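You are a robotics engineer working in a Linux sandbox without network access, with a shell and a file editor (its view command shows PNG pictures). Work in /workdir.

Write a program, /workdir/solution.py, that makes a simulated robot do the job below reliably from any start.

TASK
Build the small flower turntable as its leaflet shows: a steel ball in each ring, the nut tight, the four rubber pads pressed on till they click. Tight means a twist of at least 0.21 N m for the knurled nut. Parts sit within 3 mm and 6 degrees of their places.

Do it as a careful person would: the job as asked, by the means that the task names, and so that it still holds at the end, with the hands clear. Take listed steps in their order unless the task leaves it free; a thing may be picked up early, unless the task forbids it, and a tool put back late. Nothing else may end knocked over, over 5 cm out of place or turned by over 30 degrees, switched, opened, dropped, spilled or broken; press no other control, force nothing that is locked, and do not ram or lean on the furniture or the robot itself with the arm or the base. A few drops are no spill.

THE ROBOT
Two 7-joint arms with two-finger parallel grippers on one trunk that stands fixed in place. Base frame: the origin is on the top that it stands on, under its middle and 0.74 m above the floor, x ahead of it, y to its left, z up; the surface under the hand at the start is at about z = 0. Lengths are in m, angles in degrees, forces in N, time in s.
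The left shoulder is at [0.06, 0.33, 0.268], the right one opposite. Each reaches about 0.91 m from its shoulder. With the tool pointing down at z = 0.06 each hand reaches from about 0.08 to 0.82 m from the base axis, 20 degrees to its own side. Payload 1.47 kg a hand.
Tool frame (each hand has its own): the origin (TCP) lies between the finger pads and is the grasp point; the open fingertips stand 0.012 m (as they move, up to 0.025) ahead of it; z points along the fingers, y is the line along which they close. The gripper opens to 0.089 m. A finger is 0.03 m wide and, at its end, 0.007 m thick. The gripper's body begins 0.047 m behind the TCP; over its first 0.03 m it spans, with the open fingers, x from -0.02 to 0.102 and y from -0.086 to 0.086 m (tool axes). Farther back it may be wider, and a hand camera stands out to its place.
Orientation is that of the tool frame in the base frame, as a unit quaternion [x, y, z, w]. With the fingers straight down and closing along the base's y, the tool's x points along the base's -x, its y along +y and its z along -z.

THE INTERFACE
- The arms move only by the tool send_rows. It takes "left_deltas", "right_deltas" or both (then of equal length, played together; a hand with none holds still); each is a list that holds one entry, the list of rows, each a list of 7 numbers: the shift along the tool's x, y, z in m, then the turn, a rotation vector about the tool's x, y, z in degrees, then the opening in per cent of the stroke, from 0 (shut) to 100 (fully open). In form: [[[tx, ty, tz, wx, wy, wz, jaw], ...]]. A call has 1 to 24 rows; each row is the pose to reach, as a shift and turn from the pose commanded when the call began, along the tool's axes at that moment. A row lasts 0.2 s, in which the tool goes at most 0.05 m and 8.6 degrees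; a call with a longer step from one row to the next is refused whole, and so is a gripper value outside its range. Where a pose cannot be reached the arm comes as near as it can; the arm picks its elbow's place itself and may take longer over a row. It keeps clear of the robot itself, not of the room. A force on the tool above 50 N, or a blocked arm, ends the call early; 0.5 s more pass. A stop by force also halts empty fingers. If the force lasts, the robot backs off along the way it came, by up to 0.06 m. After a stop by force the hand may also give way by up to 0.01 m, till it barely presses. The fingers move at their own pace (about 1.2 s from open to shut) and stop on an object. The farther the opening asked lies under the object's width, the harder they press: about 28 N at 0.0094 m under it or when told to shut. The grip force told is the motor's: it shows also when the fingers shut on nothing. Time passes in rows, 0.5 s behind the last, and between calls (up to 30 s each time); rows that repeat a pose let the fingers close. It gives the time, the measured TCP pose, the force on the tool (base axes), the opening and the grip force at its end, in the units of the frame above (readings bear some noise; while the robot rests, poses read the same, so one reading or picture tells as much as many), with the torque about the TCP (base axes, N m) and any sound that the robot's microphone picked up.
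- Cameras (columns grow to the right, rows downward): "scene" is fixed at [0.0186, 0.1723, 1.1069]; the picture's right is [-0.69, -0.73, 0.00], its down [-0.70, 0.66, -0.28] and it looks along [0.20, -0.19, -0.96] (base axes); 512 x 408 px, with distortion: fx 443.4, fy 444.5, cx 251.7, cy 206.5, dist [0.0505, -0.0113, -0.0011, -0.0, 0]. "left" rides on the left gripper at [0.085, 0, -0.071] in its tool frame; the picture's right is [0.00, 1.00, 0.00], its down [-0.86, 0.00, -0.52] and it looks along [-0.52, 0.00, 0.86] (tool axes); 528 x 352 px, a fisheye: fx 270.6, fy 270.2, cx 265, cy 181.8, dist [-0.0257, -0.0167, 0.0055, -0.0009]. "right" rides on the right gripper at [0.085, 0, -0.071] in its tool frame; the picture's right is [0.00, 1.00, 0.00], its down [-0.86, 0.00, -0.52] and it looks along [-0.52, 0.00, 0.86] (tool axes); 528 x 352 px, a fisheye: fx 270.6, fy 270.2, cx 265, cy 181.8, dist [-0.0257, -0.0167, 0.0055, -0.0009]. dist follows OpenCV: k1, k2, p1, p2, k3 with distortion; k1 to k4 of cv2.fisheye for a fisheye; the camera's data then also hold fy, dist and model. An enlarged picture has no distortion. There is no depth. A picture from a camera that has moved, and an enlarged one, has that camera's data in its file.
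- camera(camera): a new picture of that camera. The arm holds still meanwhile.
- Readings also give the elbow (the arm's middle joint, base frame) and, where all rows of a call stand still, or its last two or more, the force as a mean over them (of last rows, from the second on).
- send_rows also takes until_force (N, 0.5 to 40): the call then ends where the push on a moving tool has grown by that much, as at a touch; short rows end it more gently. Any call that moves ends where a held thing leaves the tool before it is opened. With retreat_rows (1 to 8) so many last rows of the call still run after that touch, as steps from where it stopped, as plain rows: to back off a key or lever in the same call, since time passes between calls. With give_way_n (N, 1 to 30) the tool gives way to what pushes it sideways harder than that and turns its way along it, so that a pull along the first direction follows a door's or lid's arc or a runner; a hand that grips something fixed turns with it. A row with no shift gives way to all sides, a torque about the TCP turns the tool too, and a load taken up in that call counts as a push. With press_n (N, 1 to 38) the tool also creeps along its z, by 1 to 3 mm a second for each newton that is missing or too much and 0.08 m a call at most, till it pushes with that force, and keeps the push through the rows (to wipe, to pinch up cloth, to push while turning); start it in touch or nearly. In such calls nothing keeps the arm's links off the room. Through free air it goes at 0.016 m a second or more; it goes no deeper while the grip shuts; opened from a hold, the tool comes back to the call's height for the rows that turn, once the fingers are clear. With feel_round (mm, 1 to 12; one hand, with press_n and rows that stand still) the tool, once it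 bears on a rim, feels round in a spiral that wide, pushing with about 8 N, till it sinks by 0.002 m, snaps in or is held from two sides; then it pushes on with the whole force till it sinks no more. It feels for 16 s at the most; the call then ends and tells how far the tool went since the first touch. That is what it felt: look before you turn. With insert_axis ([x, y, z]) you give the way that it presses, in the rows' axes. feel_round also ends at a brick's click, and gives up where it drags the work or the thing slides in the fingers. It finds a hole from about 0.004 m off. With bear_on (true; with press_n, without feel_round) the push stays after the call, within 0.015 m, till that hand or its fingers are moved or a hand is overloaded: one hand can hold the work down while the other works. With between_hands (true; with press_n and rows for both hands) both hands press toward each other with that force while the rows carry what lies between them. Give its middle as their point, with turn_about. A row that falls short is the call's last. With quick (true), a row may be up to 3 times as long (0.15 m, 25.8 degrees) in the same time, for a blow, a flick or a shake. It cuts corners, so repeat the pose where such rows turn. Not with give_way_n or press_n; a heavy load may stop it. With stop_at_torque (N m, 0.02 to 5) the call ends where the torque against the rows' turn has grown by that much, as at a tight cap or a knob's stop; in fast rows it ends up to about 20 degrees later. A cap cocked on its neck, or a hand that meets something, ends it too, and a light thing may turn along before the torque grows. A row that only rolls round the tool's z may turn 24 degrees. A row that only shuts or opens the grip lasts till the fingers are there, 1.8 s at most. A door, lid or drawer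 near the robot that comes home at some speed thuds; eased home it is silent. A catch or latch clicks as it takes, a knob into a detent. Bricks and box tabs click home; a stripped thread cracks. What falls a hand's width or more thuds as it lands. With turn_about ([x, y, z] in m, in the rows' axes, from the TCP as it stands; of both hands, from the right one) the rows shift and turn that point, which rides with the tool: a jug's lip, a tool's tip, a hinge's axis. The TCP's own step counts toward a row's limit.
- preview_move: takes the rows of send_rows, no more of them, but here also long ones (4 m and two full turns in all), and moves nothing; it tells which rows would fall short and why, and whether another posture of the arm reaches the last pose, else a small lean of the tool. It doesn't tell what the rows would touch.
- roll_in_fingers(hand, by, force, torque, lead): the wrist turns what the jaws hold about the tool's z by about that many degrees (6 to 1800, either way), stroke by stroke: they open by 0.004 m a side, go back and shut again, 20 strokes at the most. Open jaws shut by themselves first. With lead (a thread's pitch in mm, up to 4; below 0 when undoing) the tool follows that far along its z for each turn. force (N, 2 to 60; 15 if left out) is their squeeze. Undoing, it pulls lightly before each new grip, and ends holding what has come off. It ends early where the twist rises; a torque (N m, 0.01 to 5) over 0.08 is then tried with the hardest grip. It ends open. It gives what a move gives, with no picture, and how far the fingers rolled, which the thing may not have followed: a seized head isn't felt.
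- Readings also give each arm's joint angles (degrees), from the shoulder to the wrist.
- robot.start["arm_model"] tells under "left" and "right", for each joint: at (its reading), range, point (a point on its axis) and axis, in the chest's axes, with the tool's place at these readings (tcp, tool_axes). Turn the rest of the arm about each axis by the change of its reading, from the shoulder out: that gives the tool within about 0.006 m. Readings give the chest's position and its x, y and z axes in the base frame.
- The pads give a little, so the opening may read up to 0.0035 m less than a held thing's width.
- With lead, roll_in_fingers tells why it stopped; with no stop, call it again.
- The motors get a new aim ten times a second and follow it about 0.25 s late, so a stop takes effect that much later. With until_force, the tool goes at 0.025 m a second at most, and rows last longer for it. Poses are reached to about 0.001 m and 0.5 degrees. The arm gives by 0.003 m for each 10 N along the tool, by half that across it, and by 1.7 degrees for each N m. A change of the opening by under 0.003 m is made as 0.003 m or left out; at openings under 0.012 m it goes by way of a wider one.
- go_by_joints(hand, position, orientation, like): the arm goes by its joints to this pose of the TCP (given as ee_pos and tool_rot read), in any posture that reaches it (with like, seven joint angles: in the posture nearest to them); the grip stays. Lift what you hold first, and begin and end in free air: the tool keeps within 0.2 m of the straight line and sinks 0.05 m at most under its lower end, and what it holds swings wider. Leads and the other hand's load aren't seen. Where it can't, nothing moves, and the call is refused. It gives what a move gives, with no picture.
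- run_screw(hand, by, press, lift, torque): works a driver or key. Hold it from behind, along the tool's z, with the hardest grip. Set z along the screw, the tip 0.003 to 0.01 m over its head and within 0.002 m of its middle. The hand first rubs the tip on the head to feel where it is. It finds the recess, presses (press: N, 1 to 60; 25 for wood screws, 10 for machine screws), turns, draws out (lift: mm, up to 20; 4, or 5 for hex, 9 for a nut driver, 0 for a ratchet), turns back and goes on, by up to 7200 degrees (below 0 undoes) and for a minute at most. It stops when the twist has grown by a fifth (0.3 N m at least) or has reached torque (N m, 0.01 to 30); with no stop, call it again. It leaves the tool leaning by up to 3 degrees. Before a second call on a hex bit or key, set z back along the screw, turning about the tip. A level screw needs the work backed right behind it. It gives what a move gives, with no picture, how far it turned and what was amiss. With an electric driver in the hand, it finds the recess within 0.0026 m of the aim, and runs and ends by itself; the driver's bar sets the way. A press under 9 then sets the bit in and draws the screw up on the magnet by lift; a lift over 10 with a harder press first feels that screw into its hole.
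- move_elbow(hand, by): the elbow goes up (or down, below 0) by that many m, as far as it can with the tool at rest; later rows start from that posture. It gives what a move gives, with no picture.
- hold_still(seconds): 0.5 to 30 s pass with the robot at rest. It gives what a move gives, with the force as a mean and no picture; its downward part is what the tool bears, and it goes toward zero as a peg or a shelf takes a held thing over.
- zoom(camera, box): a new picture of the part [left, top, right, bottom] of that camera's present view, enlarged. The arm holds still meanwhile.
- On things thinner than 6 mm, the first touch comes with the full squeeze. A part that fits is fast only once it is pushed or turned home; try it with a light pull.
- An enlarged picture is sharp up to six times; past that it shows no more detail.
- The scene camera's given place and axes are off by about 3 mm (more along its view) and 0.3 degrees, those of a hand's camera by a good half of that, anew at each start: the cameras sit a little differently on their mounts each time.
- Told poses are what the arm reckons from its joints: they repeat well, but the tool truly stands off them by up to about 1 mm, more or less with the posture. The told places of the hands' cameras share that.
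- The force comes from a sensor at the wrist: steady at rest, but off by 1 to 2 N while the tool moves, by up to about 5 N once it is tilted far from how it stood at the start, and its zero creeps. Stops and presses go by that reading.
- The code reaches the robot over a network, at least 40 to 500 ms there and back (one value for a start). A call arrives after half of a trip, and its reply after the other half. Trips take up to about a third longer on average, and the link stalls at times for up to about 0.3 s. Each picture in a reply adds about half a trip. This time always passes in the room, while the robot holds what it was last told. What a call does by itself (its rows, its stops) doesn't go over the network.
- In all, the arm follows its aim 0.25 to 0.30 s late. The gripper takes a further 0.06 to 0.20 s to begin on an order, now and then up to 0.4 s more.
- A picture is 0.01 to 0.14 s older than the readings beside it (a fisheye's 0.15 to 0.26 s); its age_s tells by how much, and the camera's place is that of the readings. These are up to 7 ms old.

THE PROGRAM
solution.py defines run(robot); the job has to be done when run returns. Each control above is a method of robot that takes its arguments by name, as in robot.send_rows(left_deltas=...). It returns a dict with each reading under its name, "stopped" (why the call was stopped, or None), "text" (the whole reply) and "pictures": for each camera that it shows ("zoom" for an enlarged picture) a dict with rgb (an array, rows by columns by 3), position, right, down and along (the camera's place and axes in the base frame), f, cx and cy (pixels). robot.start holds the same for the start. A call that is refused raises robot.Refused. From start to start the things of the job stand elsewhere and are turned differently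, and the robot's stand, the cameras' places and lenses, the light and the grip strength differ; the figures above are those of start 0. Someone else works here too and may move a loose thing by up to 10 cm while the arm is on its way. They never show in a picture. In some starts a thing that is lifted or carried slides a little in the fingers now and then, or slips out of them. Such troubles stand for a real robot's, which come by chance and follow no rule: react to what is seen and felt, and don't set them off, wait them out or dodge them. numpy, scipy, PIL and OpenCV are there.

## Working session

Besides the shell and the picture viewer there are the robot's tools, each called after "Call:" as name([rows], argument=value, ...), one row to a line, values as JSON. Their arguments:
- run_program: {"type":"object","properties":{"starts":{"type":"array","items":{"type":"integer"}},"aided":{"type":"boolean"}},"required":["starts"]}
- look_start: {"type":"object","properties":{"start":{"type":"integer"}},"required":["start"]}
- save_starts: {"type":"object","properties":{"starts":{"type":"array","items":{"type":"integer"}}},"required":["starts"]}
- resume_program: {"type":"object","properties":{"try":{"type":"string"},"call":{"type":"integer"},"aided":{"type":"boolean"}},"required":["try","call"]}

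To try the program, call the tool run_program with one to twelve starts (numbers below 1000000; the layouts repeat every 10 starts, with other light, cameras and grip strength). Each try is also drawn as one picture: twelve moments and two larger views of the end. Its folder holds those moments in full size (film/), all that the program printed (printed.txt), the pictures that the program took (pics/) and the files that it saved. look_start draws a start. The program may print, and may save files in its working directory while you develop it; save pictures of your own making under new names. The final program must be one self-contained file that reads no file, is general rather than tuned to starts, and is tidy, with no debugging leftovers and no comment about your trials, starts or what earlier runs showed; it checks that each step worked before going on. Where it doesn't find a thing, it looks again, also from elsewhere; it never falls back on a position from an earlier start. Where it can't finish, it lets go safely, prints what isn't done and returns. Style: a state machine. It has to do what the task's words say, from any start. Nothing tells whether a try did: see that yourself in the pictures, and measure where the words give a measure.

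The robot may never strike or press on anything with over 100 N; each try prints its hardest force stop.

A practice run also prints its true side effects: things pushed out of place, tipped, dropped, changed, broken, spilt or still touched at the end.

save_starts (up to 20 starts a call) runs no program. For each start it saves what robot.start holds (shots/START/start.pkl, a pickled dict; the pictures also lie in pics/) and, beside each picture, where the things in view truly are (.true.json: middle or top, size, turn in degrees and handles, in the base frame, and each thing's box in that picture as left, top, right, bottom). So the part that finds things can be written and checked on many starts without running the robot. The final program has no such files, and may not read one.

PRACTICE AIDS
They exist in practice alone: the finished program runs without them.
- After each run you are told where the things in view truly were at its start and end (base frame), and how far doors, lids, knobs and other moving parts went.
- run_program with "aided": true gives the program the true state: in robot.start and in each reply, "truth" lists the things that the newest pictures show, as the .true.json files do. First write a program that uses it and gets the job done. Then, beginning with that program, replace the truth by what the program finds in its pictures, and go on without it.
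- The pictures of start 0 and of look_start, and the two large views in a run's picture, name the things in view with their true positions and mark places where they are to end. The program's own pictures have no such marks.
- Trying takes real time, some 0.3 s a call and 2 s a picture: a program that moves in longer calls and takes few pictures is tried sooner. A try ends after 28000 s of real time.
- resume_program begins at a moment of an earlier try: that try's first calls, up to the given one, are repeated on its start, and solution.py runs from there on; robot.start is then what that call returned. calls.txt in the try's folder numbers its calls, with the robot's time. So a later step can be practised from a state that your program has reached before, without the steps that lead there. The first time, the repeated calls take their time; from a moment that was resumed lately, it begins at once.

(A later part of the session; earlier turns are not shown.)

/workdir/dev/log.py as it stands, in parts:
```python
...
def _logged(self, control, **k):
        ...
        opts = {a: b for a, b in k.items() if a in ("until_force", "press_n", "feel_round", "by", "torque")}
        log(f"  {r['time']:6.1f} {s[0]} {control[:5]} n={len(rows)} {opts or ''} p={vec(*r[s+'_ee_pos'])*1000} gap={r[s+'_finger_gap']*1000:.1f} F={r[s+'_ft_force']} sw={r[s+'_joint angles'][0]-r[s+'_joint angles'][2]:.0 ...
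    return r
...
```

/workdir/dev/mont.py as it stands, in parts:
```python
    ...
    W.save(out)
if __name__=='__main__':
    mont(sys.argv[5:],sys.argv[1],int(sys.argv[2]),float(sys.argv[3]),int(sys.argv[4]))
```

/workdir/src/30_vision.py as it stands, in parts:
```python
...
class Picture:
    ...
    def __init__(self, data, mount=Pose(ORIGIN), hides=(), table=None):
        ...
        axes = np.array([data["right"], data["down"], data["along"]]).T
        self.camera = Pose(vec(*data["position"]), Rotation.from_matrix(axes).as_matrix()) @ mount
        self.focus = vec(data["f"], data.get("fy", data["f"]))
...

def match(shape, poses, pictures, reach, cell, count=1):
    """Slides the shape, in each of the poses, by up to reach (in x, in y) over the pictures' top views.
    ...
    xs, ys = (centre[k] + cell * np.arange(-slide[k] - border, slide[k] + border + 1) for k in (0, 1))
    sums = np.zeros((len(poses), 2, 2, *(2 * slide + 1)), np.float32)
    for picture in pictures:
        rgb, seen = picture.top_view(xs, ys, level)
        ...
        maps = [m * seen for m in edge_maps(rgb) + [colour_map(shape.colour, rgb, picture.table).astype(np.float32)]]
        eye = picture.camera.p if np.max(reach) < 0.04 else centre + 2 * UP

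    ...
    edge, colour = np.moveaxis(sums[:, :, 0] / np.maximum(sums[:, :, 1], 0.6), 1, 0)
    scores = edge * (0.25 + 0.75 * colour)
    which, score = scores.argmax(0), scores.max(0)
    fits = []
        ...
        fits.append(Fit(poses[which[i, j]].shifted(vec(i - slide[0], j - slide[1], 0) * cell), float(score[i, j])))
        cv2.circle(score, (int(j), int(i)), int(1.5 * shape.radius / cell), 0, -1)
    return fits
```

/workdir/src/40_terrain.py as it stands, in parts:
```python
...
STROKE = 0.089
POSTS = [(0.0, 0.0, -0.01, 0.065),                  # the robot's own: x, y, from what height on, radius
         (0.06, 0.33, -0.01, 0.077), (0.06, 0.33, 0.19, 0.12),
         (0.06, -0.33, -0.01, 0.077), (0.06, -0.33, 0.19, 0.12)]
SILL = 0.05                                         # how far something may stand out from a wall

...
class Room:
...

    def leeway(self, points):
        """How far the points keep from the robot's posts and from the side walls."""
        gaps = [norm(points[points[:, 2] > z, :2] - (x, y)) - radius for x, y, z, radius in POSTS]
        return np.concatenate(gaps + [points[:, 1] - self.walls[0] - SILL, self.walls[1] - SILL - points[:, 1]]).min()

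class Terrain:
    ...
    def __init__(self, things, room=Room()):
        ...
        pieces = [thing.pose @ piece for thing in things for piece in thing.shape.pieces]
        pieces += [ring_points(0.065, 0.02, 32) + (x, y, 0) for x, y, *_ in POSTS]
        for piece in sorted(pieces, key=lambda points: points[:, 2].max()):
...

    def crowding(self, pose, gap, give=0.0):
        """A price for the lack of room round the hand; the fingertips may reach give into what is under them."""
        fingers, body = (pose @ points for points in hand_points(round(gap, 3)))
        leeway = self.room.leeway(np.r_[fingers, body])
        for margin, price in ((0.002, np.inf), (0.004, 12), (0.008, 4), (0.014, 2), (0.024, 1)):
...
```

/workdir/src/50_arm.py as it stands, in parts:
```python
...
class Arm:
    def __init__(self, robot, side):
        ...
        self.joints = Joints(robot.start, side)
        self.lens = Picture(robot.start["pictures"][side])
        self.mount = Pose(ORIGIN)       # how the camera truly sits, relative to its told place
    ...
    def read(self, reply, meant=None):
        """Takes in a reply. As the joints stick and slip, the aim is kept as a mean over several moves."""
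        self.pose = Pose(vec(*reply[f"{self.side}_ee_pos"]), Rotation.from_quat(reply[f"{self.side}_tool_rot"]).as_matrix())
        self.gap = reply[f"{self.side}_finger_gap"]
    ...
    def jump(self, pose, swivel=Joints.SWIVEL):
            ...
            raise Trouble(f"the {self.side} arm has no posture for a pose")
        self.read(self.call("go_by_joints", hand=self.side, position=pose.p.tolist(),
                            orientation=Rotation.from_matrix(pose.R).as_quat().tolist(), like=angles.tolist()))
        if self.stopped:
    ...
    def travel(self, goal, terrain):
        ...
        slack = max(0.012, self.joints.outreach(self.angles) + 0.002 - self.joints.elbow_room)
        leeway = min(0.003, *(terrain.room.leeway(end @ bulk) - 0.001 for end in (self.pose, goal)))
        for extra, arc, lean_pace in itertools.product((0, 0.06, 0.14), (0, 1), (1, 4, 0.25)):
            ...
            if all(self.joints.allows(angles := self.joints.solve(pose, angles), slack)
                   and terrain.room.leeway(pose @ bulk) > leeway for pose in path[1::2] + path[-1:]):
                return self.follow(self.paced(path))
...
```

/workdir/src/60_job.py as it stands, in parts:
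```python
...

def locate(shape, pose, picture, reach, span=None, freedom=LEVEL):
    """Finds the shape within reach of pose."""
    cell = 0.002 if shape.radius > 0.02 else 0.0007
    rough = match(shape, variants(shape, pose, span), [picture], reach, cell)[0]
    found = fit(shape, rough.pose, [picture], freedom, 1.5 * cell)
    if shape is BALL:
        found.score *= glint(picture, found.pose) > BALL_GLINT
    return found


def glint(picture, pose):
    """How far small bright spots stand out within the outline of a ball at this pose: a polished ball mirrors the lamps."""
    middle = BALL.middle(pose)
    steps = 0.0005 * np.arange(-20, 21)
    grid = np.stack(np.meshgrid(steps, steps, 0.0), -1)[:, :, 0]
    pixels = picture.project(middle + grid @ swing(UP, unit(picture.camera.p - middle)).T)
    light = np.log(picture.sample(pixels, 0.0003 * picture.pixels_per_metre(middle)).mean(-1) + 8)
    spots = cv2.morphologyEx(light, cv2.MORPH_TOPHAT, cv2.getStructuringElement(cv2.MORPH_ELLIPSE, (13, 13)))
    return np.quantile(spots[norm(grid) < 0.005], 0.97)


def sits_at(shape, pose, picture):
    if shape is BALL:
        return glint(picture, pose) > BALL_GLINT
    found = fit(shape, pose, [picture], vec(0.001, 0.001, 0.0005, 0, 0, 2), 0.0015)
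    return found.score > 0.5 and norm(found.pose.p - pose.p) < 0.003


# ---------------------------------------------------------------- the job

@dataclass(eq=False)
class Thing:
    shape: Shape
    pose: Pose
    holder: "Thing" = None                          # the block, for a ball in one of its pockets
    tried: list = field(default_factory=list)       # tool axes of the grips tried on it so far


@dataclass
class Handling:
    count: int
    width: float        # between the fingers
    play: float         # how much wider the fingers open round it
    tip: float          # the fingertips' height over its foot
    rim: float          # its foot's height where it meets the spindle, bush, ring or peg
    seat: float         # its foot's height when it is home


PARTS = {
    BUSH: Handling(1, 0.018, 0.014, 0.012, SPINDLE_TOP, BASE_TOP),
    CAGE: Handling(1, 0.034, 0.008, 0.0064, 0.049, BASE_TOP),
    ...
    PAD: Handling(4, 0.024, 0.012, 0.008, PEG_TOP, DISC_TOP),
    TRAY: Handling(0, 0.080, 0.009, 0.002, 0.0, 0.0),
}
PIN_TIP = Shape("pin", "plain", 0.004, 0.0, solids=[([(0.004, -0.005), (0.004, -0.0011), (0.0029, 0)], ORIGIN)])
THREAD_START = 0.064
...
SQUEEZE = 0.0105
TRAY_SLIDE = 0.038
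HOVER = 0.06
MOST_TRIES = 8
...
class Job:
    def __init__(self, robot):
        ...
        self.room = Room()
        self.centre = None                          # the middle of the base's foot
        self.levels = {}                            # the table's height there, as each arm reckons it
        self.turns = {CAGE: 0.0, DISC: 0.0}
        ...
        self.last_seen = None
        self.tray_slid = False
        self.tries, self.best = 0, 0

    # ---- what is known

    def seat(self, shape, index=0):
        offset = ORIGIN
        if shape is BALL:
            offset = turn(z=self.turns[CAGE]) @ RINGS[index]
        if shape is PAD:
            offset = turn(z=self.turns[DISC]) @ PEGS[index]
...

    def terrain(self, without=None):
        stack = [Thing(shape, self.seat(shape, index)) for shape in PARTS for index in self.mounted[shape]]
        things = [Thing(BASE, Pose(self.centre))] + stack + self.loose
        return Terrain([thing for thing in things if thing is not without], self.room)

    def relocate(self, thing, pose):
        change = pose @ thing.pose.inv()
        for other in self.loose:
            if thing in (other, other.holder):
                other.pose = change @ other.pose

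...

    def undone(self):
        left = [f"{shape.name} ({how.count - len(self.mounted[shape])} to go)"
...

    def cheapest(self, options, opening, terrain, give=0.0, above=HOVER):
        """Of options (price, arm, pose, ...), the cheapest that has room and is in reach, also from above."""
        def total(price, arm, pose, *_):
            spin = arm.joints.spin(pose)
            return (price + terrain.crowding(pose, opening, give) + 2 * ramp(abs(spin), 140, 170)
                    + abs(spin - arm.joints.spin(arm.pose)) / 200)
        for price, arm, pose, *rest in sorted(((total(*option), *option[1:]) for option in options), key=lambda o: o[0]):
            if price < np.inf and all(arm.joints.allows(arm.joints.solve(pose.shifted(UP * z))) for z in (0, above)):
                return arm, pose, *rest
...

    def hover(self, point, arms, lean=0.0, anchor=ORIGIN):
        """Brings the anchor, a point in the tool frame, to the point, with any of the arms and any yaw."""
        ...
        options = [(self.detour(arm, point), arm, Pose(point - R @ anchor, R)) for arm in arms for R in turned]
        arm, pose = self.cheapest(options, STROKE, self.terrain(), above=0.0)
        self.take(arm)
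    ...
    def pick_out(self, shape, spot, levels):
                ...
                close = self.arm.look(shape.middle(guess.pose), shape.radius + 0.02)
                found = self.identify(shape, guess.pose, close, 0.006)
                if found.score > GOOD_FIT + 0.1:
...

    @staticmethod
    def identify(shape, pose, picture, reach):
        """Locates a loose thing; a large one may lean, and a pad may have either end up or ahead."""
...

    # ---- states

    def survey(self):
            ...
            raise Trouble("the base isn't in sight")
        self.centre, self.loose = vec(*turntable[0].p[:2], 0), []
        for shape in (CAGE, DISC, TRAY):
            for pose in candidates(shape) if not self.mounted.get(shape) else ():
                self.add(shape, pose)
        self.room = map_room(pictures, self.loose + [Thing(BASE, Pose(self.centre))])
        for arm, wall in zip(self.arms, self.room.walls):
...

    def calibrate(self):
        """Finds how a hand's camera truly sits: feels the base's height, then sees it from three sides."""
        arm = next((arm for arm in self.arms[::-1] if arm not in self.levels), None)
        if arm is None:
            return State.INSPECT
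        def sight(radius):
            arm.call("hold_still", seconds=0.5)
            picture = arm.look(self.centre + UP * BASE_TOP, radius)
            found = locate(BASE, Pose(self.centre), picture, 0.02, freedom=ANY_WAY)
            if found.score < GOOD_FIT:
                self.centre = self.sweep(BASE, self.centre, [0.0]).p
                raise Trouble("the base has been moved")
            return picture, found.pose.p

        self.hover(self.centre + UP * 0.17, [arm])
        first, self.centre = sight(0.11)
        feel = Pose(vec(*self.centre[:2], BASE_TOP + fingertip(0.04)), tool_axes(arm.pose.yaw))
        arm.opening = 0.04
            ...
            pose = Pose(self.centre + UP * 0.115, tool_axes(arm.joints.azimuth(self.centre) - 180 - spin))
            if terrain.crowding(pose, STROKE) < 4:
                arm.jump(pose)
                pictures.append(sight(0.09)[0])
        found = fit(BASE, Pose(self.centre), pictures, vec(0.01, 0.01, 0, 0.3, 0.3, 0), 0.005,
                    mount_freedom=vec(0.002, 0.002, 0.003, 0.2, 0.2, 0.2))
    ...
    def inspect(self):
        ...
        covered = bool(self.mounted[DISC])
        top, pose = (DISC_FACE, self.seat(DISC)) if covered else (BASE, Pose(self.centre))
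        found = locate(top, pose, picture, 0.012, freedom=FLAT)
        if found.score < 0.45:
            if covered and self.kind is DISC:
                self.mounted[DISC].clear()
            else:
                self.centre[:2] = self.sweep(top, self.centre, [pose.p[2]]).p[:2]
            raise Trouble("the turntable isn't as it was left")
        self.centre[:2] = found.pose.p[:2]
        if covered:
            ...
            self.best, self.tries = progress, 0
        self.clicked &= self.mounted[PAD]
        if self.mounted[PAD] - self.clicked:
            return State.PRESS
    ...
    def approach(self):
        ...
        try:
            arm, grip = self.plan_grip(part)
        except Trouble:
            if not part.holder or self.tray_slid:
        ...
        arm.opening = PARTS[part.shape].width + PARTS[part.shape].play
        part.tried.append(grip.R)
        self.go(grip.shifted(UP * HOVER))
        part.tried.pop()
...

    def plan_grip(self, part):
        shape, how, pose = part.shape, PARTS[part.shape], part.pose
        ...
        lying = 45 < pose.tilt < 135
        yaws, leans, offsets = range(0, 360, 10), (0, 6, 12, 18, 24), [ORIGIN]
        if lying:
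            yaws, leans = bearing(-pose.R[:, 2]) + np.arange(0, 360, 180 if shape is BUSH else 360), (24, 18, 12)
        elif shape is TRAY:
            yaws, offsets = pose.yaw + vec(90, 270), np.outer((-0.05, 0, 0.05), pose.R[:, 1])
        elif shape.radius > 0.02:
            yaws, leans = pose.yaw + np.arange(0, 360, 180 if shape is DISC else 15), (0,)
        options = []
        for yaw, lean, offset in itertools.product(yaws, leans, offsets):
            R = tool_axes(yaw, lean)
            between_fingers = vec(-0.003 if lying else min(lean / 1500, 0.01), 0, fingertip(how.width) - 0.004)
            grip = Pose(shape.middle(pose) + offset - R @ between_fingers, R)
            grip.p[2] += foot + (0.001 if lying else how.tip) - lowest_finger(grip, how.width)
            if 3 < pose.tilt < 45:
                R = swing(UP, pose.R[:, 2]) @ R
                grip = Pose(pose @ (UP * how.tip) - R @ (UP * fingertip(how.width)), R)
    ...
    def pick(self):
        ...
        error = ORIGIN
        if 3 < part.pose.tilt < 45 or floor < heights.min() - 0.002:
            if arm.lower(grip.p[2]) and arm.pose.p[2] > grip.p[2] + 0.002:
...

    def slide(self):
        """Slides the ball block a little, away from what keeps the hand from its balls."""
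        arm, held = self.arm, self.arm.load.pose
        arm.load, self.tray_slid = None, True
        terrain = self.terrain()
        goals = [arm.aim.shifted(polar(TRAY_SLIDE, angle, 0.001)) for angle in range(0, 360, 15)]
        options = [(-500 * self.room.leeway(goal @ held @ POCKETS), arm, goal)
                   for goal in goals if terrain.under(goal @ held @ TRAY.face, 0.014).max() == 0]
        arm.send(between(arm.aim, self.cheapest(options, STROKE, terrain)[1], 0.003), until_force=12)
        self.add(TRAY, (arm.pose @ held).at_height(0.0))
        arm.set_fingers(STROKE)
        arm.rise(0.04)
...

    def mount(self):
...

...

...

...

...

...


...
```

```bash
cd /workdir; cat > /tmp/e.py <<'E'
exec(open('/workdir/dev/ed.py').read())
edit('30_vision.py',[
("""def match(shape, poses, pictures, reach, cell, count=1):""","""def match(shape, poses, pictures, reach, cell, count=1):"""),
("""    sums = np.zeros((len(poses), 2, 2, *(2 * slide + 1)), np.float32)
""","""    close_up = np.max(reach) < 0.04
    sums = np.zeros((len(poses), 2, 2, *(2 * slide + 1)), np.float32)
"""),
("eye = picture.camera.p if np.max(reach) < 0.04 else centre + 2 * UP","eye = picture.camera.p if close_up else centre + 2 * UP"),
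("    scores = edge * (0.25 + 0.75 * colour)\n","    scores = edge * (1 - (0.3 if close_up else 0.75) * (1 - colour))\n"),
("int(1.5 * shape.radius / cell), 0, -1)","4 if close_up else int(1.5 * shape.radius / cell), 0, -1)"),
])
between('60_job.py','def locate(shape','def glint(','''def locate(shape, pose, picture, reach, span=None, freedom=LEVEL):
    """Finds the shape within reach of pose."""
    cell = 0.002 if shape.radius > 0.02 else 0.0007
    best = Fit(pose, 0.0)
    for rough in match(shape, variants(shape, pose, span), [picture], reach, cell, 3) + [best]:
        found = fit(shape, rough.pose, [picture], freedom, max(0.002, 1.5 * cell))
        if found.score > best.score and (shape is not BALL or glint(picture, found.pose) > BALL_GLINT):
            best = found
        if best.score > 0.7:
            break
    return best


def identify(shape, pose, picture, reach):
    """Locates a loose thing; a large one may lean, and a pad may have either end up or ahead."""
    found = locate(shape, pose, picture, reach, 24)
    if shape is PAD:
        flipped = Pose(2 * shape.middle(found.pose) - found.pose.p, found.pose.R @ turn(y=180))
        other = fit(shape, flipped, [picture], window=0.001)
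        found = other if other.score > found.score + 0.03 else found
    elif shape.radius > 0.02 and found.score < 0.8:
        other = fit(shape, found.pose, [picture], ANY_WAY, 0.008)
        found = other if other.score > found.score + 0.1 else found
    if found.pose.tilt < 3:
        found.pose.R = turn(z=found.pose.yaw)
    if not leaning(found.pose):
        found.pose.p[2] += shape.middle(pose)[2] - shape.middle(found.pose)[2]
    return found


def leaning(pose):
    return 3 < pose.tilt < 45


''')
between('60_job.py','def sits_at(','# ---------------------------------------------------------------- the job','''def sits_at(shape, pose, picture):
    """Whether the part is seen at this pose; the nut may stand higher on its thread."""
    if shape is BALL:
        return glint(picture, pose) > BALL_GLINT
    for lift in np.arange(0, 0.013 if shape is NUT else 0.001, 0.003):
        found = fit(shape, pose.shifted(UP * lift), [picture], vec(0.001, 0.001, 0.0005, 0, 0, 2), 0.0015)
        if found.score > 0.5 and norm(found.pose.p - pose.p - UP * lift) < 0.003:
            return True
    return False


''')
edit('60_job.py',[
("""    TRAY: Handling(0, 0.080, 0.009, 0.002, 0.0, 0.0),
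}
""",'''}


@dataclass
class Sliding:
    holds: np.ndarray   # where the fingertips may take the thing
    width: float        # between the fingers there
    play: float
    needs: list         # the points of it that the hands have to get at
    space: float        # how far these should be from posts and walls
    limit: float        # how far it may be slid in all


SLIDING = {
    BASE: Sliding(vec((0, 0, 0.051)), 0.008, 0.036, [ORIGIN], 0.16, 0.12),
    CAGE: Sliding(RINGS + UP * 0.002, 0.024, 0.010, [ORIGIN], 0.11, 0.12),
    DISC: Sliding(PEGS + UP * 0.014, 0.008, 0.020, [ORIGIN], 0.11, 0.12),
    TRAY: Sliding(vec((0, -0.07, 0.002), (0, 0.07, 0.002)), 0.080, 0.009, POCKETS, 0.05, 0.04),
}
'''),
("TRAY_SLIDE = 0.038\n",""),
("""        self.centre = None                          # the middle of the base's foot
""","""        self.base = None
"""),
("        self.tray_slid = False\n","        self.slid = dict.fromkeys(SLIDING, 0.0)\n"),
("""    # ---- what is known

""",'''    # ---- what is known

    @property
    def centre(self):
        return self.base.pose.p

'''),
("things = [Thing(BASE, Pose(self.centre))] + stack + self.loose\n        return Terrain([thing for thing in things if thing is not without], self.room)",
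 "things = [self.base] + stack * (without is not self.base) + self.loose\n        return Terrain([thing for thing in things if not without or without not in (thing, thing.holder)], self.room)"),
("""        for other in self.loose:
            if thing in (other, other.holder):
""","""        for other in self.loose + [self.base]:
            if thing in (other, other.holder):
"""),
("""    def undone(self):""",'''    def space(self, thing, shift=ORIGIN):
        """By how much the thing has more room for the arms than it needs."""
        how = SLIDING[thing.shape]
        return self.room.leeway(thing.pose.at_height(0.2) @ how.needs + shift) - how.space

    def may_slide(self, thing):
        return thing.shape in SLIDING and self.space(thing) < 0 and self.slid[thing.shape] < SLIDING[thing.shape].limit - 0.01

    def undone(self):'''),
("found = self.identify(shape, guess.pose, close, 0.006)","found = identify(shape, guess.pose, close, 0.006)"),
("""        self.centre, self.loose = vec(*turntable[0].p[:2], 0), []
""","""        self.base, self.loose = Thing(BASE, Pose(vec(*turntable[0].p[:2], 0))), []
"""),
("self.loose + [Thing(BASE, Pose(self.centre))])","self.loose + [self.base])"),
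("""        arm = next((arm for arm in self.arms[::-1] if arm not in self.levels), None)
""","""        if self.may_slide(self.base):
            self.part = self.base
            return State.SLIDE
        arm = next((arm for arm in self.arms[::-1] if arm not in self.levels), None)
"""),
("""            found = locate(BASE, Pose(self.centre), picture, 0.02, freedom=ANY_WAY)
            if found.score < GOOD_FIT:
                self.centre = self.sweep(BASE, self.centre, [0.0]).p
                raise Trouble("the base has been moved")
            return picture, found.pose.p

        self.hover(self.centre + UP * 0.17, [arm])
        first, self.centre = sight(0.11)
""","""            found = locate(BASE, self.base.pose, picture, 0.02, freedom=ANY_WAY)
            if found.score < GOOD_FIT:
                self.find_turntable()
            return picture, found.pose.p

        self.hover(self.centre + UP * 0.17, [arm], also=-0.13)
        first, self.centre[:] = sight(0.11)
"""),
("found = fit(BASE, Pose(self.centre), pictures,","found = fit(BASE, self.base.pose, pictures,"),
("def cheapest(self, options, opening, terrain, give=0.0, above=HOVER):\n        \"\"\"Of options (price, arm, pose, ...), the cheapest that has room and is in reach, also from above.\"\"\"",
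 "def cheapest(self, options, opening, terrain, give=0.0, also=HOVER):\n        \"\"\"Of options (price, arm, pose, ...), the cheapest that has room and is in reach, also so much higher.\"\"\""),
("for z in (0, above))","for z in (0, also))"),
("def hover(self, point, arms, lean=0.0, anchor=ORIGIN):","def hover(self, point, arms, lean=0.0, anchor=ORIGIN, also=0.0):"),
("self.terrain(), above=0.0)","self.terrain(), also=also)"),
("""        top, pose = (DISC_FACE, self.seat(DISC)) if covered else (BASE, Pose(self.centre))
        found = locate(top, pose, picture, 0.012, freedom=FLAT)
        if found.score < 0.45:
            if covered and self.kind is DISC:
                self.mounted[DISC].clear()
            else:
                self.centre[:2] = self.sweep(top, self.centre, [pose.p[2]]).p[:2]
            raise Trouble("the turntable isn't as it was left")
""","""        found = locate(*self.top(), picture, 0.012, freedom=FLAT)
        if found.score < 0.45:
            if covered and self.kind is DISC:
                self.mounted[DISC].clear()
                raise Trouble("the disc isn't in its place")
            self.find_turntable()
"""),
("""        self.clicked &= self.mounted[PAD]
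""","""        if self.mounted[NUT] and not self.nut_tight:
            return State.TIGHTEN
        self.clicked &= self.mounted[PAD]
"""),
("""    def terrain(self, without=None):""",'''    def top(self):
        """The shape by which the turntable is known from above, and its pose."""
        return (DISC_FACE, self.seat(DISC)) if self.mounted[DISC] else (BASE, self.base.pose)

    def terrain(self, without=None):'''),
("self.centre is None or","self.base is None or"),
])
between('60_job.py','''    @staticmethod
    def identify(''','    # ---- states','''    def find_turntable(self):
        shape, pose = self.top()
        self.centre[:2] = self.sweep(shape, self.centre, [pose.p[2]]).p[:2]
        raise Trouble("the turntable has been moved")

    def look_at(self, thing):
        """Corrects a thing's place by a close picture, or forgets the thing if it has gone."""
        shape, pose = self.top() if thing is self.base else (thing.shape, thing.pose)
        picture = self.arm.look(shape.middle(pose), shape.radius + 0.018)
        found = identify(shape, pose, picture, 0.014)
        if found.score < (0.45 if thing is self.base else GOOD_FIT):
            if thing is self.base:
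                self.find_turntable()
            print(f"The {shape.name} isn't where it was; looking for it.")
            self.forget(thing)
            self.tries += 1
            return False
        self.relocate(thing, Pose(thing.pose.p + found.pose.p - pose.p) if thing is self.base else found.pose)
        for ball in [other for other in self.loose if other.holder is thing]:
            if picture.sees(BALL.points(ball.pose)).all() and not sits_at(BALL, ball.pose, picture):
                self.loose.remove(ball)
        return True

    def line_up(self, thing, grip):
        """Goes over a grip and looks at the thing. Returns the corrected grip, or None if much has changed."""
        before = thing.pose
        thing.tried.append(grip.R)
        self.go(grip.shifted(UP * HOVER))
        if not self.look_at(thing.holder or thing) or thing not in self.loose + [self.base]:
            return None
        change = thing.pose @ before.inv()
        if norm(change @ grip.p - grip.p) > 0.008 or norm(turn_vector(change.R)) > 6:
            thing.tried.pop()
            return None
        return change @ grip

''')
between('60_job.py','        try:\n            arm, grip = self.plan_grip(part)','    def plan_grip(','''        self.part = part.holder or part
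        may_slide = self.may_slide(self.part)
        try:
            arm, grip = self.plan_grip(part)
        except Trouble:
            if may_slide:
                return State.SLIDE
            raise
        if may_slide and len(part.tried) > 1:
            return State.SLIDE
        if arm is not self.arm:
            self.take(arm)
            return State.INSPECT
        arm.opening = PARTS[self.kind].width + PARTS[self.kind].play
        self.part, self.grip = part, self.line_up(part, grip)
        return State.PICK if self.grip else State.APPROACH

''')
edit('60_job.py',[
("""        yaws, leans, offsets = range(0, 360, 10), (0, 6, 12, 18, 24), [ORIGIN]
""","""        yaws, leans = range(0, 360, 10), (0, 6, 12, 18, 24)
"""),
("""        elif shape is TRAY:
            yaws, offsets = pose.yaw + vec(90, 270), np.outer((-0.05, 0, 0.05), pose.R[:, 1])
""",""),
("for yaw, lean, offset in itertools.product(yaws, leans, offsets):","for yaw, lean in itertools.product(yaws, leans):"),
("shape.middle(pose) + offset - R","shape.middle(pose) - R"),
("            if 3 < pose.tilt < 45:\n                R = swing","            if leaning(pose):\n                R = swing"),
("        part.tried.append(grip.R)\n        heights","        heights"),
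("if 3 < part.pose.tilt < 45 or floor","if leaning(part.pose) or floor"),
("""        if shape is TRAY:
            return State.SLIDE
""",""),
])
between('60_job.py','    def slide(self):','    def mount(self):','''    def slide(self):
        """Slides a large thing that stands too near a post or a wall out to where the hands can get at it."""
        thing, how = self.part, SLIDING[self.part.shape]
        outline = thing.pose @ thing.shape.edges(UP)[0]
        others = self.terrain(thing)
        outline = outline[others.under(outline, 0.008) == 0]
        shifts = [polar(length, angle) for angle in range(0, 360, 15)
                  for length in np.arange(0.01, how.limit - self.slid[thing.shape] + 0.001, 0.01)]
        free = [shift for shift in shifts if not any(others.under(outline + shift * share, 0.008).any() for share in np.arange(1, 0, -0.15))]
        shift = max(free + [ORIGIN], key=lambda shift: min(self.space(thing, shift), 0.01) - 0.2 * norm(shift))
        options = []
        for hold, yaw, lean in itertools.product(thing.pose @ how.holds, range(0, 360, 15), (0, 8)):
            grip = Pose(hold.copy(), tool_axes(thing.pose.yaw + yaw, lean))
            grip.p += grip.R @ vec(0, 0, -fingertip(how.width))
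            grip.p[2] += hold[2] - lowest_finger(grip, how.width + how.play)
            ahead = unit(shift) @ (hold - thing.pose.p)
            options += [(lean / 2 - 100 * ahead + self.detour(arm, hold), arm, grip) for arm in self.arms]
        self.slid[thing.shape] += 0.01
        arm, grip = self.cheapest(options, how.width + how.play, self.terrain(), 0.001)
        self.take(arm)
        arm.opening = how.width + how.play
        grip = self.line_up(thing, grip)
        if grip:
            arm.settle(grip.shifted(UP * 0.025))
            if arm.lower(grip.p[2]) and arm.pose.p[2] > grip.p[2] + 0.003:
                raise Trouble(f"the fingers didn't get down beside the {thing.shape.name}")
            arm.set_fingers(how.width - SQUEEZE)
            self.slid[thing.shape] += norm(shift) - 0.01
            arm.send(between(arm.aim, arm.aim.shifted(shift + UP * 0.001), 0.006), until_force=15)
            self.relocate(thing, thing.pose.shifted((arm.pose.p - grip.p) * (1, 1, 0)))
            arm.set_fingers(how.width + how.play)
            arm.rise(0.05)
        return State.CALIBRATE if thing is self.base else State.APPROACH

''')
between('60_job.py','    def tighten(self):','    def set_down(self):','''    def tighten(self):
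        """Rolls the nut down till the twist is reached; if it was let go, it is first felt for and taken again."""
        arm, how = self.arm, PARTS[NUT]
        if arm.opening > how.width:
            arm.opening = 0.016
            tips = UP * fingertip(arm.opening)
            self.hover(self.centre + UP * (SPINDLE_TOP + NUT.height + 0.008), [arm], anchor=tips)
            if not arm.lower(self.centre[2] + SPINDLE_TOP + tips[2] - 0.003):
                raise Trouble("the nut wasn't felt on the spindle")
            grip = arm.pose.shifted(UP * (fingertip(how.width) + how.tip - NUT.height) - tips)
            arm.rise(0.003)
            arm.set_fingers(how.width + how.play)
            arm.move(grip, 0.005)
        arm.opening = how.width + how.play
        for _ in range(4):
            arm.read(arm.call("roll_in_fingers", hand=arm.side, by=1080, force=15,
                              torque=TIGHTENING_TORQUE, lead=THREAD_PITCH_MM))
            if arm.stopped:
                break
        down = arm.pose.p[2] - fingertip(how.width) - how.tip < self.seat(NUT).p[2] + 0.004
        self.nut_tight = down and "torque asked for" in arm.stopped
        if not self.nut_tight:
            raise Trouble("the nut didn't get tight")
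        arm.rise(0.04)
        return State.INSPECT

''')
between('60_job.py','    def run(self):','def run(robot):','''    def leave(self):
        """Puts down what is still held and takes the hands away."""
        arm = self.arm
        if arm and arm.load:
            arm.load = None
            arm.lower(0.0)
            arm.set_fingers(arm.gap + 0.012)
            arm.rise(0.1)
        self.take(None)

    def run(self):
        state = State.SURVEY
        while state is not State.FINISHED and self.tries <= MOST_TRIES + 3:
            try:
                state = getattr(self, state.name.lower())()
            except Trouble as trouble:
                print(f"{state.name}: {trouble}.")
                state = State.RECOVER
        try:
            self.leave()
        except Trouble as trouble:
            print(f"While leaving: {trouble}.")
        print("Not done: " + ", ".join(self.undone()) + "." if self.undone() else "The turntable is built.")


''')
E
python3 /tmp/e.py
cat > dev/sim.py <<'E'
# kinematic harness: tests planning only.  usage: sim.py first last [mode]
exec(open('/workdir/dev/v.py').read())
import traceback, collections
SURVEYS={}
for f in sorted(glob.glob('/workdir/runs/*/survey[23][0-9].pkl')):
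    SURVEYS[int(f.split('start')[1].split('/')[0])%10]=f
SHAPES={s.name:s for s in (BUSH,CAGE,DISC,TRAY,NUT,WASHER,PAD,BALL)}
class Robot:
    class Refused(Exception): pass
    def __init__(s,layout): s.start=load(f'/workdir/shots/{17 if layout==7 else layout}/start.pkl')
def reply(arm,pose,q,gap,stopped=None,heard=None):
    k=arm.side
    return {k+'_ee_pos':pose.p.tolist(),k+'_tool_rot':Rotation.from_matrix(pose.R).as_quat().tolist(),k+'_finger_gap':gap,k+'_joint angles':q.tolist(),'stopped':stopped,'heard':heard}
def fake_call(arm,control,**k):
    job=arm.job; J=arm.joints; gap=arm.opening
    if arm.load: gap=arm.load_width
    elif sys._getframe(3).f_code.co_name=='pick' and arm.opening<PARTS[job.kind].width: gap=PARTS[job.kind].width
    job.stat['calls']+=1
    if control=='hold_still': return {}
    if control=='go_by_joints':
        q=vec(*k['like']); return reply(arm,Pose(vec(*k['position']),Rotation.from_quat(k['orientation']).as_matrix()),q,gap)
    if control=='roll_in_fingers':
        return reply(arm,arm.pose.shifted(-UP*0.007),arm.angles,0.042,'torque asked for')
    rows=k[arm.side+'_deltas'][0]; q=arm.angles; pose=arm.aim; assert 0<len(rows)<=24,len(rows)
    poses=[arm.aim@Pose(vec(*r[:3]),turn(*r[3:6])) for r in rows]
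    for a,b in zip([pose]+poses,poses): assert norm(a.p-b.p)<=0.05 and norm(turn_vector(b.R@a.R.T))<=8.6
    stopped=None
    if 'until_force' in k and poses[-1].p[2]<pose.p[2]-0.002:
        f=sys._getframe(3); name=f.f_code.co_name; z=sys._getframe(2).f_locals['z']
        back={'calibrate':0.005,'insert':0.003,'press':0.004 if k['until_force']<5 else 0.018,'set_down':0.008}.get(name)
        if name=='pick' and abs(z-(f.f_locals['touch'].p[2]-0.004))<1e-9: back=0.004
        if back: poses=between(pose,poses[-1].shifted(UP*back),0.005); stopped='touch'
    lim=J.limits; J.limits=lim+np.outer((7,7,7,1.5,7,7,5),(-1,1))
    for p in poses:
        n=J.solve(p,q)
        if n is None: job.notes.append(f'IK {arm.side} {sys._getframe(3).f_code.co_name} {p.p} {q.round()}'); stopped='blocked'; break
        q,pose=n,p
        job.stat['out']=max(job.stat['out'],J.outreach(q)-J.elbow_room)
    J.limits=lim
    return reply(arm,pose,q,gap,stopped,'snap')
Arm.call=fake_call
class FakePicture:
    def sees(s,p): return np.ones(len(p),bool)
Arm.look=lambda *a: FakePicture()
def fit(shape,pose,*a,**k): return Fit(Pose(pose.p.copy(),pose.R),1.0,Pose(ORIGIN))
locate=identify=fit
def sits_at(shape,pose,pic):
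    job=CUR[0]
    if shape is BALL and pose.p[2]<0.015: return not any(norm(pose.p-job.tray_pose()@POCKETS[i])<0.01 for i in job.taken)
    return any(norm(job.seat(shape,i).p-pose.p)<0.002 for i in job.mounted[shape])
CUR=[None]
class SimJob(Job):
    def __init__(s,layout,seed,mode):
        Job.__init__(s,Robot(layout)); s.notes=[]; s.stat=collections.Counter(out=-1); s.taken=set(); CUR[0]=s
        for a in s.arms: a.job=s
        s.layout,s.rng,s.mode=layout,np.random.default_rng(seed),mode
    def tray_pose(s): return next(t.pose for t in s.loose if t.shape is TRAY)
    def forget(s,thing):
        if thing.holder: s.taken.add(int(np.argmin(norm(thing.holder.pose@POCKETS-thing.pose.p))))
        Job.forget(s,thing)
    def survey(s):
        s.take(None)
        if s.base: return State.CALIBRATE
        d=load(SURVEYS[s.layout]); s.room=Room(d['heights'],d['walls']); s.base=Thing(BASE,Pose(d['centre']))
        for n,p,R in d['loose']: s.add(SHAPES[n],Pose(p,R))
        for arm,wall in zip(s.arms,s.room.walls):
            arm.joints.elbow_room=max(0.45,abs(wall)-0.035)
            k=arm.joints.sense; arm.pose=arm.aim=Pose(vec(0.30,-0.33*k,0.52),tool_axes(-90*k)); arm.angles=arm.joints.solve(arm.pose)
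        s.what=''
        if s.mode!='none':
            things=[t for t in s.loose if t.shape is not BALL]+[s.base]*2
            for _ in range(300):
                t=things[s.rng.integers(len(things))]
                if s.mode not in ('move',t.shape.name): continue
                sh=polar(s.rng.uniform(0.07,0.1),s.rng.uniform(0,360)); pts=t.pose@np.r_[t.shape.edges(UP)[0],t.shape.face]+sh
                if s.terrain(t).under(pts,0.012).max()==0 and s.room.leeway(pts)>0.0 and t.pose.p[0]+sh[0]>0.1:
                    s.relocate(t,t.pose.shifted(sh)); s.what=f'{t.shape.name}->{t.pose.p[:2].round(3)}'; break
        return State.CALIBRATE
    def slide(s):
        s.notes.append(f'slide {s.part.shape.name} {s.space(s.part):.3f}'); r=Job.slide(s); s.notes[-1]+=f'>{s.space(s.part):.3f}'; return r
_p=print
def one(seed,mode):
    global print
    L=sorted(SURVEYS)[seed%len(SURVEYS)]; job=SimJob(L,seed,mode); t=time.time()
    print=lambda m: job.notes.append(f'[{job.kind.name}] {m}')
    try: job.run()
    except Exception: job.notes.append(traceback.format_exc()[-400:])
    print=_p
    notes=[f'{n}x{c}' if c>1 else n for n,c in collections.Counter(job.notes).items() if 'is built' not in n]
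    print(seed,f'L{L}',job.what,'OK' if not job.undone() else 'FAIL',f"{time.time()-t:.0f}s out{job.stat['out']:.3f}",'; '.join(n[:110] if 'Error' not in n else n for n in notes[:5] if 'Not done' not in n),flush=True)
    return job
if __name__=='__main__':
    for seed in range(int(sys.argv[1]),int(sys.argv[2])): one(seed,sys.argv[3])
E
ls runs/*/survey*.pkl | wc -l; export OMP_NUM_THREADS=1; python3 dev/sim.py 0 3 none & python3 dev/sim.py 3 6 none; wait
```

```text
11
3 L3  OK 8s out0.001 
0 L0  OK 9s out0.003 slide ball block -0.076>-0.036; [ball] APPROACH: the right arm finds no way.; slide disc -0.017>0.012
4 L6  OK 8s out-0.013 
1 L1  OK 9s out-0.049 [ball] APPROACH: the right arm finds no way.; slide disc -0.050>0.007
5 L7  OK 8s out-0.084 slide cage -0.057>0.012
2 L2  OK 8s out-0.016 
```

```bash
cd /workdir; cat > /tmp/t3.py <<'E'
__name__='x'
exec(open('/workdir/dev/sim.py').read())
_tr=Arm.travel
def travel(self,goal,terrain):
    try: return _tr(self,goal,terrain)
    except Trouble as e:
        if 'no way' in str(e):
            _p('from',self.pose.p,round(self.joints.spin(self.pose)),self.angles.round(),'to',goal.p,round(self.joints.spin(goal)),round(180-goal.tilt),'room',self.joints.elbow_room,'load',bool(self.load), self.joints.solve(goal).round())
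            bulk = np.concatenate(hand_points(round(max(self.gap, self.opening), 3)))
            for extra, arc, lean_pace in itertools.product((0,0.14), (0, 1), (1, 0.25)):
                path = self.lifted(self.ground_track(goal, arc, lean_pace), bulk, terrain, extra); q=self.angles
                for p in path:
                    n=self.joints.solve(p,q)
                    why='ik' if n is None else 'out' if not self.joints.allows(n,0.012) else 'lee' if terrain.room.leeway(p@bulk)<0.003 else ''
                    if why: _p('  ',extra,arc,lean_pace,why,p.p,q.round()); break
                    q=n
        raise
Arm.travel=travel
for s in map(int,sys.argv[2:]): one(s,sys.argv[1])
E
python3 /tmp/t3.py none 0 1
```

```text
Traceback (most recent call last):
  File "/tmp/t3.py", line 2, in <module>
    exec(open('/workdir/dev/sim.py').read())
    ~~~~^^^^^^^^^^^^^^^^^^^^^^^^^^^^^^^^^^^^
  File "<string>", line 2, in <module>
  File "<string>", line 2, in <module>
  File "<string>", line 915, in <module>
AttributeError: 'NoneType' object has no attribute '__dict__'. Did you mean: '__dir__'?
```

```bash
cd /workdir; sed -i "s/^if __name__=='__main__':/if sys.argv[0].endswith('sim.py'):/" dev/sim.py; sed -i 1d /tmp/t3.py; python3 /tmp/t3.py none 0 1
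```

```text
from [ 0.3214 -0.2777  0.0645] 16 [ -5. -22.  20. 169.  14.  33.   7.] to [ 0.1864 -0.2876  0.1031] -21 24 room 0.46099999999999974 load False [  3. -44.  28. 171.  11.  73. -26.]
   0 0 1 lee [ 0.1864 -0.2876  0.1133] [  9. -43.  17. 170.   5.  73. -19.]
   0 0 0.25 lee [ 0.1864 -0.2876  0.1133] [  8. -41.  19. 169.   6.  74. -19.]
   0 1 1 lee [ 0.1864 -0.2876  0.1133] [ 10. -43.  17. 170.   6.  73. -19.]
   0 1 0.25 lee [ 0.1864 -0.2876  0.1133] [  8. -41.  19. 169.   6.  74. -19.]
   0.14 0 1 lee [ 0.1954 -0.2869  0.2533] [  8. -50.  11. 150.   2.  99. -20.]
   0.14 0 0.25 lee [ 0.1954 -0.2869  0.2533] [  7. -47.  13. 149.   1. 100. -20.]
   0.14 1 1 lee [ 0.1952 -0.2859  0.2533] [  8. -50.  11. 150.   2.  99. -20.]
   0.14 1 0.25 lee [ 0.1952 -0.2859  0.2533] [  7. -47.  13. 149.   1. 100. -20.]
0 L0  OK 9s out0.003 slide ball block -0.076>-0.036; [ball] APPROACH: the right arm finds no way.; slide disc -0.017>0.012
from [0.243 0.012 0.16 ] -88 [ 18. -14.  43. 140.  12.  51. -98.] to [ 0.2202 -0.3603  0.1025] -41 18 room 0.5609999999999998 load False [-11. -43.  14. 173.  -0.  65. -32.]
   0 0 1 lee [ 0.2262 -0.2623  0.1127] [  6. -53.  34. 173.  19.  65. -62.]
   0 0 0.25 lee [ 0.2256 -0.2721  0.1127] [  4. -49.  36. 170.  14.  66. -56.]
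   0 1 1 lee [ 0.227  -0.3558  0.1127] [-20. -46.  27. 170.  10.  66. -44.]
   0 1 0.25 lee [ 0.2202 -0.3603  0.1127] [-20. -46.  25. 171.   8.  67. -41.]
   0.14 0 1 lee [ 0.2262 -0.2623  0.2527] [  1. -60.  24. 153.   9.  91. -67.]
   0.14 0 0.25 lee [ 0.2256 -0.2721  0.2527] [ -0. -58.  26. 152.   6.  92. -63.]
   0.14 1 1 lee [ 0.227  -0.3558  0.2527] [-21. -54.  19. 151.   3.  93. -48.]
   0.14 1 0.25 lee [ 0.2202 -0.3603  0.2527] [-21. -54.  18. 151.   2.  94. -45.]
1 L1  OK 9s out-0.049 [ball] APPROACH: the right arm finds no way.; slide disc -0.050>0.007
```

```bash
cd /workdir; cat > /tmp/e.py <<'E'
exec(open('/workdir/dev/ed.py').read())
between('40_terrain.py','POSTS = [','SILL =','''POSTS = [(0.0, 0.0, 0.065), (0.06, 0.33, 0.077), (0.06, -0.33, 0.077)]      # the robot's own: x, y, radius
''')
edit('40_terrain.py',[
("SILL = 0.05                                         # how far something may stand out from a wall","SILL = 0.05         # how far something may stand out from a wall"),
('''    def leeway(self, points):
        """How far the points keep from the robot's posts and from the side walls."""
        gaps = [norm(points[points[:, 2] > z, :2] - (x, y)) - radius for x, y, z, radius in POSTS]
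''','''    def leeway(self, points, *shoulders):
        """How far the points keep from the robot's posts, from these shoulders on them and from the side walls."""
        gaps = [norm(points[:, :2] - (x, y)) - radius for x, y, radius in POSTS]
        gaps += [norm((points - shoulder)[:, :2]) - 0.12 * ramp(points[:, 2], -0.1, 0.22) for shoulder in shoulders]
'''),
("for x, y, *_ in POSTS","for x, y, _ in POSTS"),
("def crowding(self, pose, gap, give=0.0):","def crowding(self, pose, gap, shoulder, give=0.0):"),
("self.room.leeway(np.r_[fingers, body])","self.room.leeway(np.r_[fingers, body] + UP * 0.05, shoulder)"),
])
edit('50_arm.py',[
("        self.lens = ","        self.other_shoulder = self.joints.points[0] * (1, -1, 1)\n        self.lens = "),
("min(0.003, *(terrain.room.leeway(end @ bulk) - 0.001 for end","min(0.003, *(terrain.room.leeway(end @ bulk, self.other_shoulder) - 0.004 for end"),
("terrain.room.leeway(pose @ bulk) > leeway for","terrain.room.leeway(pose @ bulk, self.other_shoulder) > leeway for"),
])
edit('60_job.py',[
("terrain.crowding(pose, opening, give)","terrain.crowding(pose, opening, arm.other_shoulder, give)"),
("terrain.crowding(pose, STROKE) < 4","terrain.crowding(pose, STROKE, arm.other_shoulder) < 4"),
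("self.room.leeway(thing.pose.at_height(0.2) @ how.needs + shift) - how.space","self.room.leeway(thing.pose.at_height(0.22) @ how.needs + shift, *(arm.other_shoulder for arm in self.arms)) - how.space"),
])
edit('/tmp/t3.py',[("terrain.room.leeway(p@bulk)","terrain.room.leeway(p@bulk,self.other_shoulder)")])
E
python3 /tmp/e.py; export OMP_NUM_THREADS=1; python3 dev/sim.py 0 6 none; (python3 dev/sim.py 0 30 move > /tmp/s1.txt & python3 dev/sim.py 30 60 move > /tmp/s2.txt; wait); cat /tmp/s1.txt /tmp/s2.txt | grep -E "FAIL|\[|IK|out0.0[2-9]" | cut -c1-330
```

```text
0 L0  OK 9s out-0.008 slide ball block -0.076>-0.036; slide disc -0.017>0.012
1 L1  OK 9s out-0.049 slide disc -0.050>0.007
2 L2  OK 8s out-0.016 
3 L3  OK 9s out0.001 slide disc -0.052>0.008
4 L6  OK 8s out-0.013 
5 L7  OK 8s out-0.084 slide cage -0.057>0.012
0 L0 pad->[0.474 0.262] OK 9s out-0.008 slide ball block -0.076>-0.036; slide disc -0.017>0.012
1 L1 pad->[0.422 0.385] OK 10s out-0.049 slide disc -0.050>0.010
2 L2 nut->[ 0.421 -0.346] OK 9s out-0.016 
3 L3 nut->[ 0.426 -0.121] OK 10s out0.001 slide disc -0.052>0.008
4 L6 pad->[0.602 0.161] OK 10s out-0.074 
5 L7 washer->[ 0.472 -0.173] OK 9s out-0.084 slide cage -0.057>0.012
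6 L0 pad->[0.35  0.257] OK 10s out-0.008 slide ball block -0.076>-0.036; slide disc -0.017>0.012
7 L1 nut->[ 0.467 -0.291] OK 10s out-0.049 slide disc -0.050>0.007
8 L2 pad->[0.435 0.275] OK 9s out-0.028 
9 L3 base->[0.181 0.096] OK 10s out-0.002 slide base -0.020>0.010; slide disc -0.052>0.008
10 L6 base->[ 0.214 -0.051] OK 10s out0.008 slide base -0.005>0.014
11 L7 disc->[0.232 0.153] OK 9s out-0.073 slide cage -0.057>0.012
12 L0 nut->[ 0.386 -0.086] OK 9s out-0.008 slide ball block -0.076>-0.036; slide disc -0.017>0.012
13 L1 base->[0.312 0.048] OK 10s out-0.049 slide disc -0.050>-0.010
14 L2 washer->[ 0.417 -0.254] OK 9s out-0.016 
15 L3 washer->[ 0.425 -0.187] OK 9s out0.001 slide disc -0.052>0.008
16 L6 pad->[0.504 0.225] OK 9s out-0.011 
17 L7 pad->[0.547 0.101] OK 9s out-0.026 slide cage -0.057>0.012
18 L0 pad->[0.428 0.392] OK 9s out-0.008 slide ball block -0.076>-0.036; slide disc -0.017>0.012
19 L1 pad->[0.335 0.374] OK 10s out-0.049 slide disc -0.050>0.010
20 L2 nut->[ 0.408 -0.257] OK 9s out-0.016 
21 L3 washer->[ 0.277 -0.251] OK 9s out0.001 slide disc -0.052>0.008
22 L6 washer->[ 0.482 -0.176] OK 9s out-0.013 
23 L7 pad->[0.411 0.126] OK 10s out-0.084 slide cage -0.057>0.012
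24 L0 bush->[ 0.357 -0.033] OK 9s out-0.010 slide ball block -0.076>-0.036; slide disc -0.017>0.012
25 L1 pad->[0.418 0.412] OK 10s out-0.049 slide disc -0.050>0.007
26 L2 pad->[ 0.493 -0.063] OK 8s out-0.087 
27 L3 pad->[0.473 0.25 ] OK 9s out0.001 slide disc -0.052>0.015
28 L6 pad->[0.472 0.22 ] OK 9s out-0.009 
29 L7 base->[ 0.251 -0.061] OK 9s out-0.073 slide cage -0.057>0.017
30 L0 disc->[0.336 0.426] OK 9s out-0.008 slide ball block -0.076>-0.036
31 L1 nut->[ 0.409 -0.324] OK 9s out-0.049 slide disc -0.050>0.007
32 L2 base->[0.247 0.007] OK 9s out-0.016 
33 L3 bush->[ 0.311 -0.068] OK 10s out-0.002 slide disc -0.052>0.008
34 L6 cage->[ 0.199 -0.246] OK 10s out-0.013 slide cage -0.068>0.010
35 L7 pad->[0.586 0.218] OK 10s out-0.085 slide cage -0.057>0.012
36 L0 pad->[0.59  0.398] OK 10s out-0.008 slide ball block -0.076>-0.036; slide disc -0.017>0.012
37 L1 washer->[ 0.307 -0.239] OK 10s out-0.049 slide disc -0.050>0.007
38 L2 ball block->[ 0.313 -0.508] OK 9s out-0.016 
39 L3 pad->[0.311 0.187] OK 10s out0.001 slide disc -0.052>0.008
40 L6 base->[ 0.208 -0.06 ] OK 9s out-0.006 slide base -0.008>0.011
41 L7 pad->[0.536 0.123] OK 10s out-0.026 slide cage -0.057>0.012
42 L0 disc->[0.319 0.316] OK 9s out-0.008 slide ball block -0.076>-0.036
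43 L1 pad->[0.474 0.352] OK 10s out-0.049 slide disc -0.050>0.007
44 L2 disc->[0.352 0.309] OK 9s out-0.016 
45 L3 pad->[0.366 0.131] OK 9s out0.001 slide disc -0.052>0.008
46 L6 pad->[0.425 0.25 ] OK 9s out-0.011 
47 L7 disc->[0.21  0.224] OK 10s out-0.084 slide cage -0.057>0.012; slide disc -0.047>0.013
48 L0 bush->[ 0.378 -0.07 ] OK 9s out-0.003 slide ball block -0.076>-0.036; slide disc -0.017>0.012
49 L1 cage->[ 0.136 -0.146] OK 10s out-0.058 slide disc -0.050>0.007
50 L2 washer->[ 0.386 -0.208] OK 9s out-0.016 
51 L3 bush->[0.385 0.019] OK 9s out0.001 slide disc -0.052>0.008
52 L6 base->[ 0.201 -0.056] OK 9s out-0.003 slide base -0.016>0.013
53 L7 nut->[ 0.476 -0.242] OK 9s out-0.084 slide cage -0.057>0.012
54 L0 ball block->[ 0.288 -0.237] OK 9s out-0.004 slide disc -0.017>0.012
55 L1 pad->[0.484 0.374] OK 10s out-0.049 slide disc -0.050>0.007
56 L2 nut->[ 0.424 -0.235] OK 9s out-0.016 
57 L3 cage->[ 0.208 -0.209] OK 10s out-0.035 slide disc -0.052>0.008
58 L6 pad->[0.439 0.275] OK 9s out-0.013 
59 L7 washer->[ 0.468 -0.136] OK 9s out-0.084 slide cage -0.057>0.012
```

```bash
cd /workdir; dev/build.sh dev/log.py
```

```text
1628 solution.py
```

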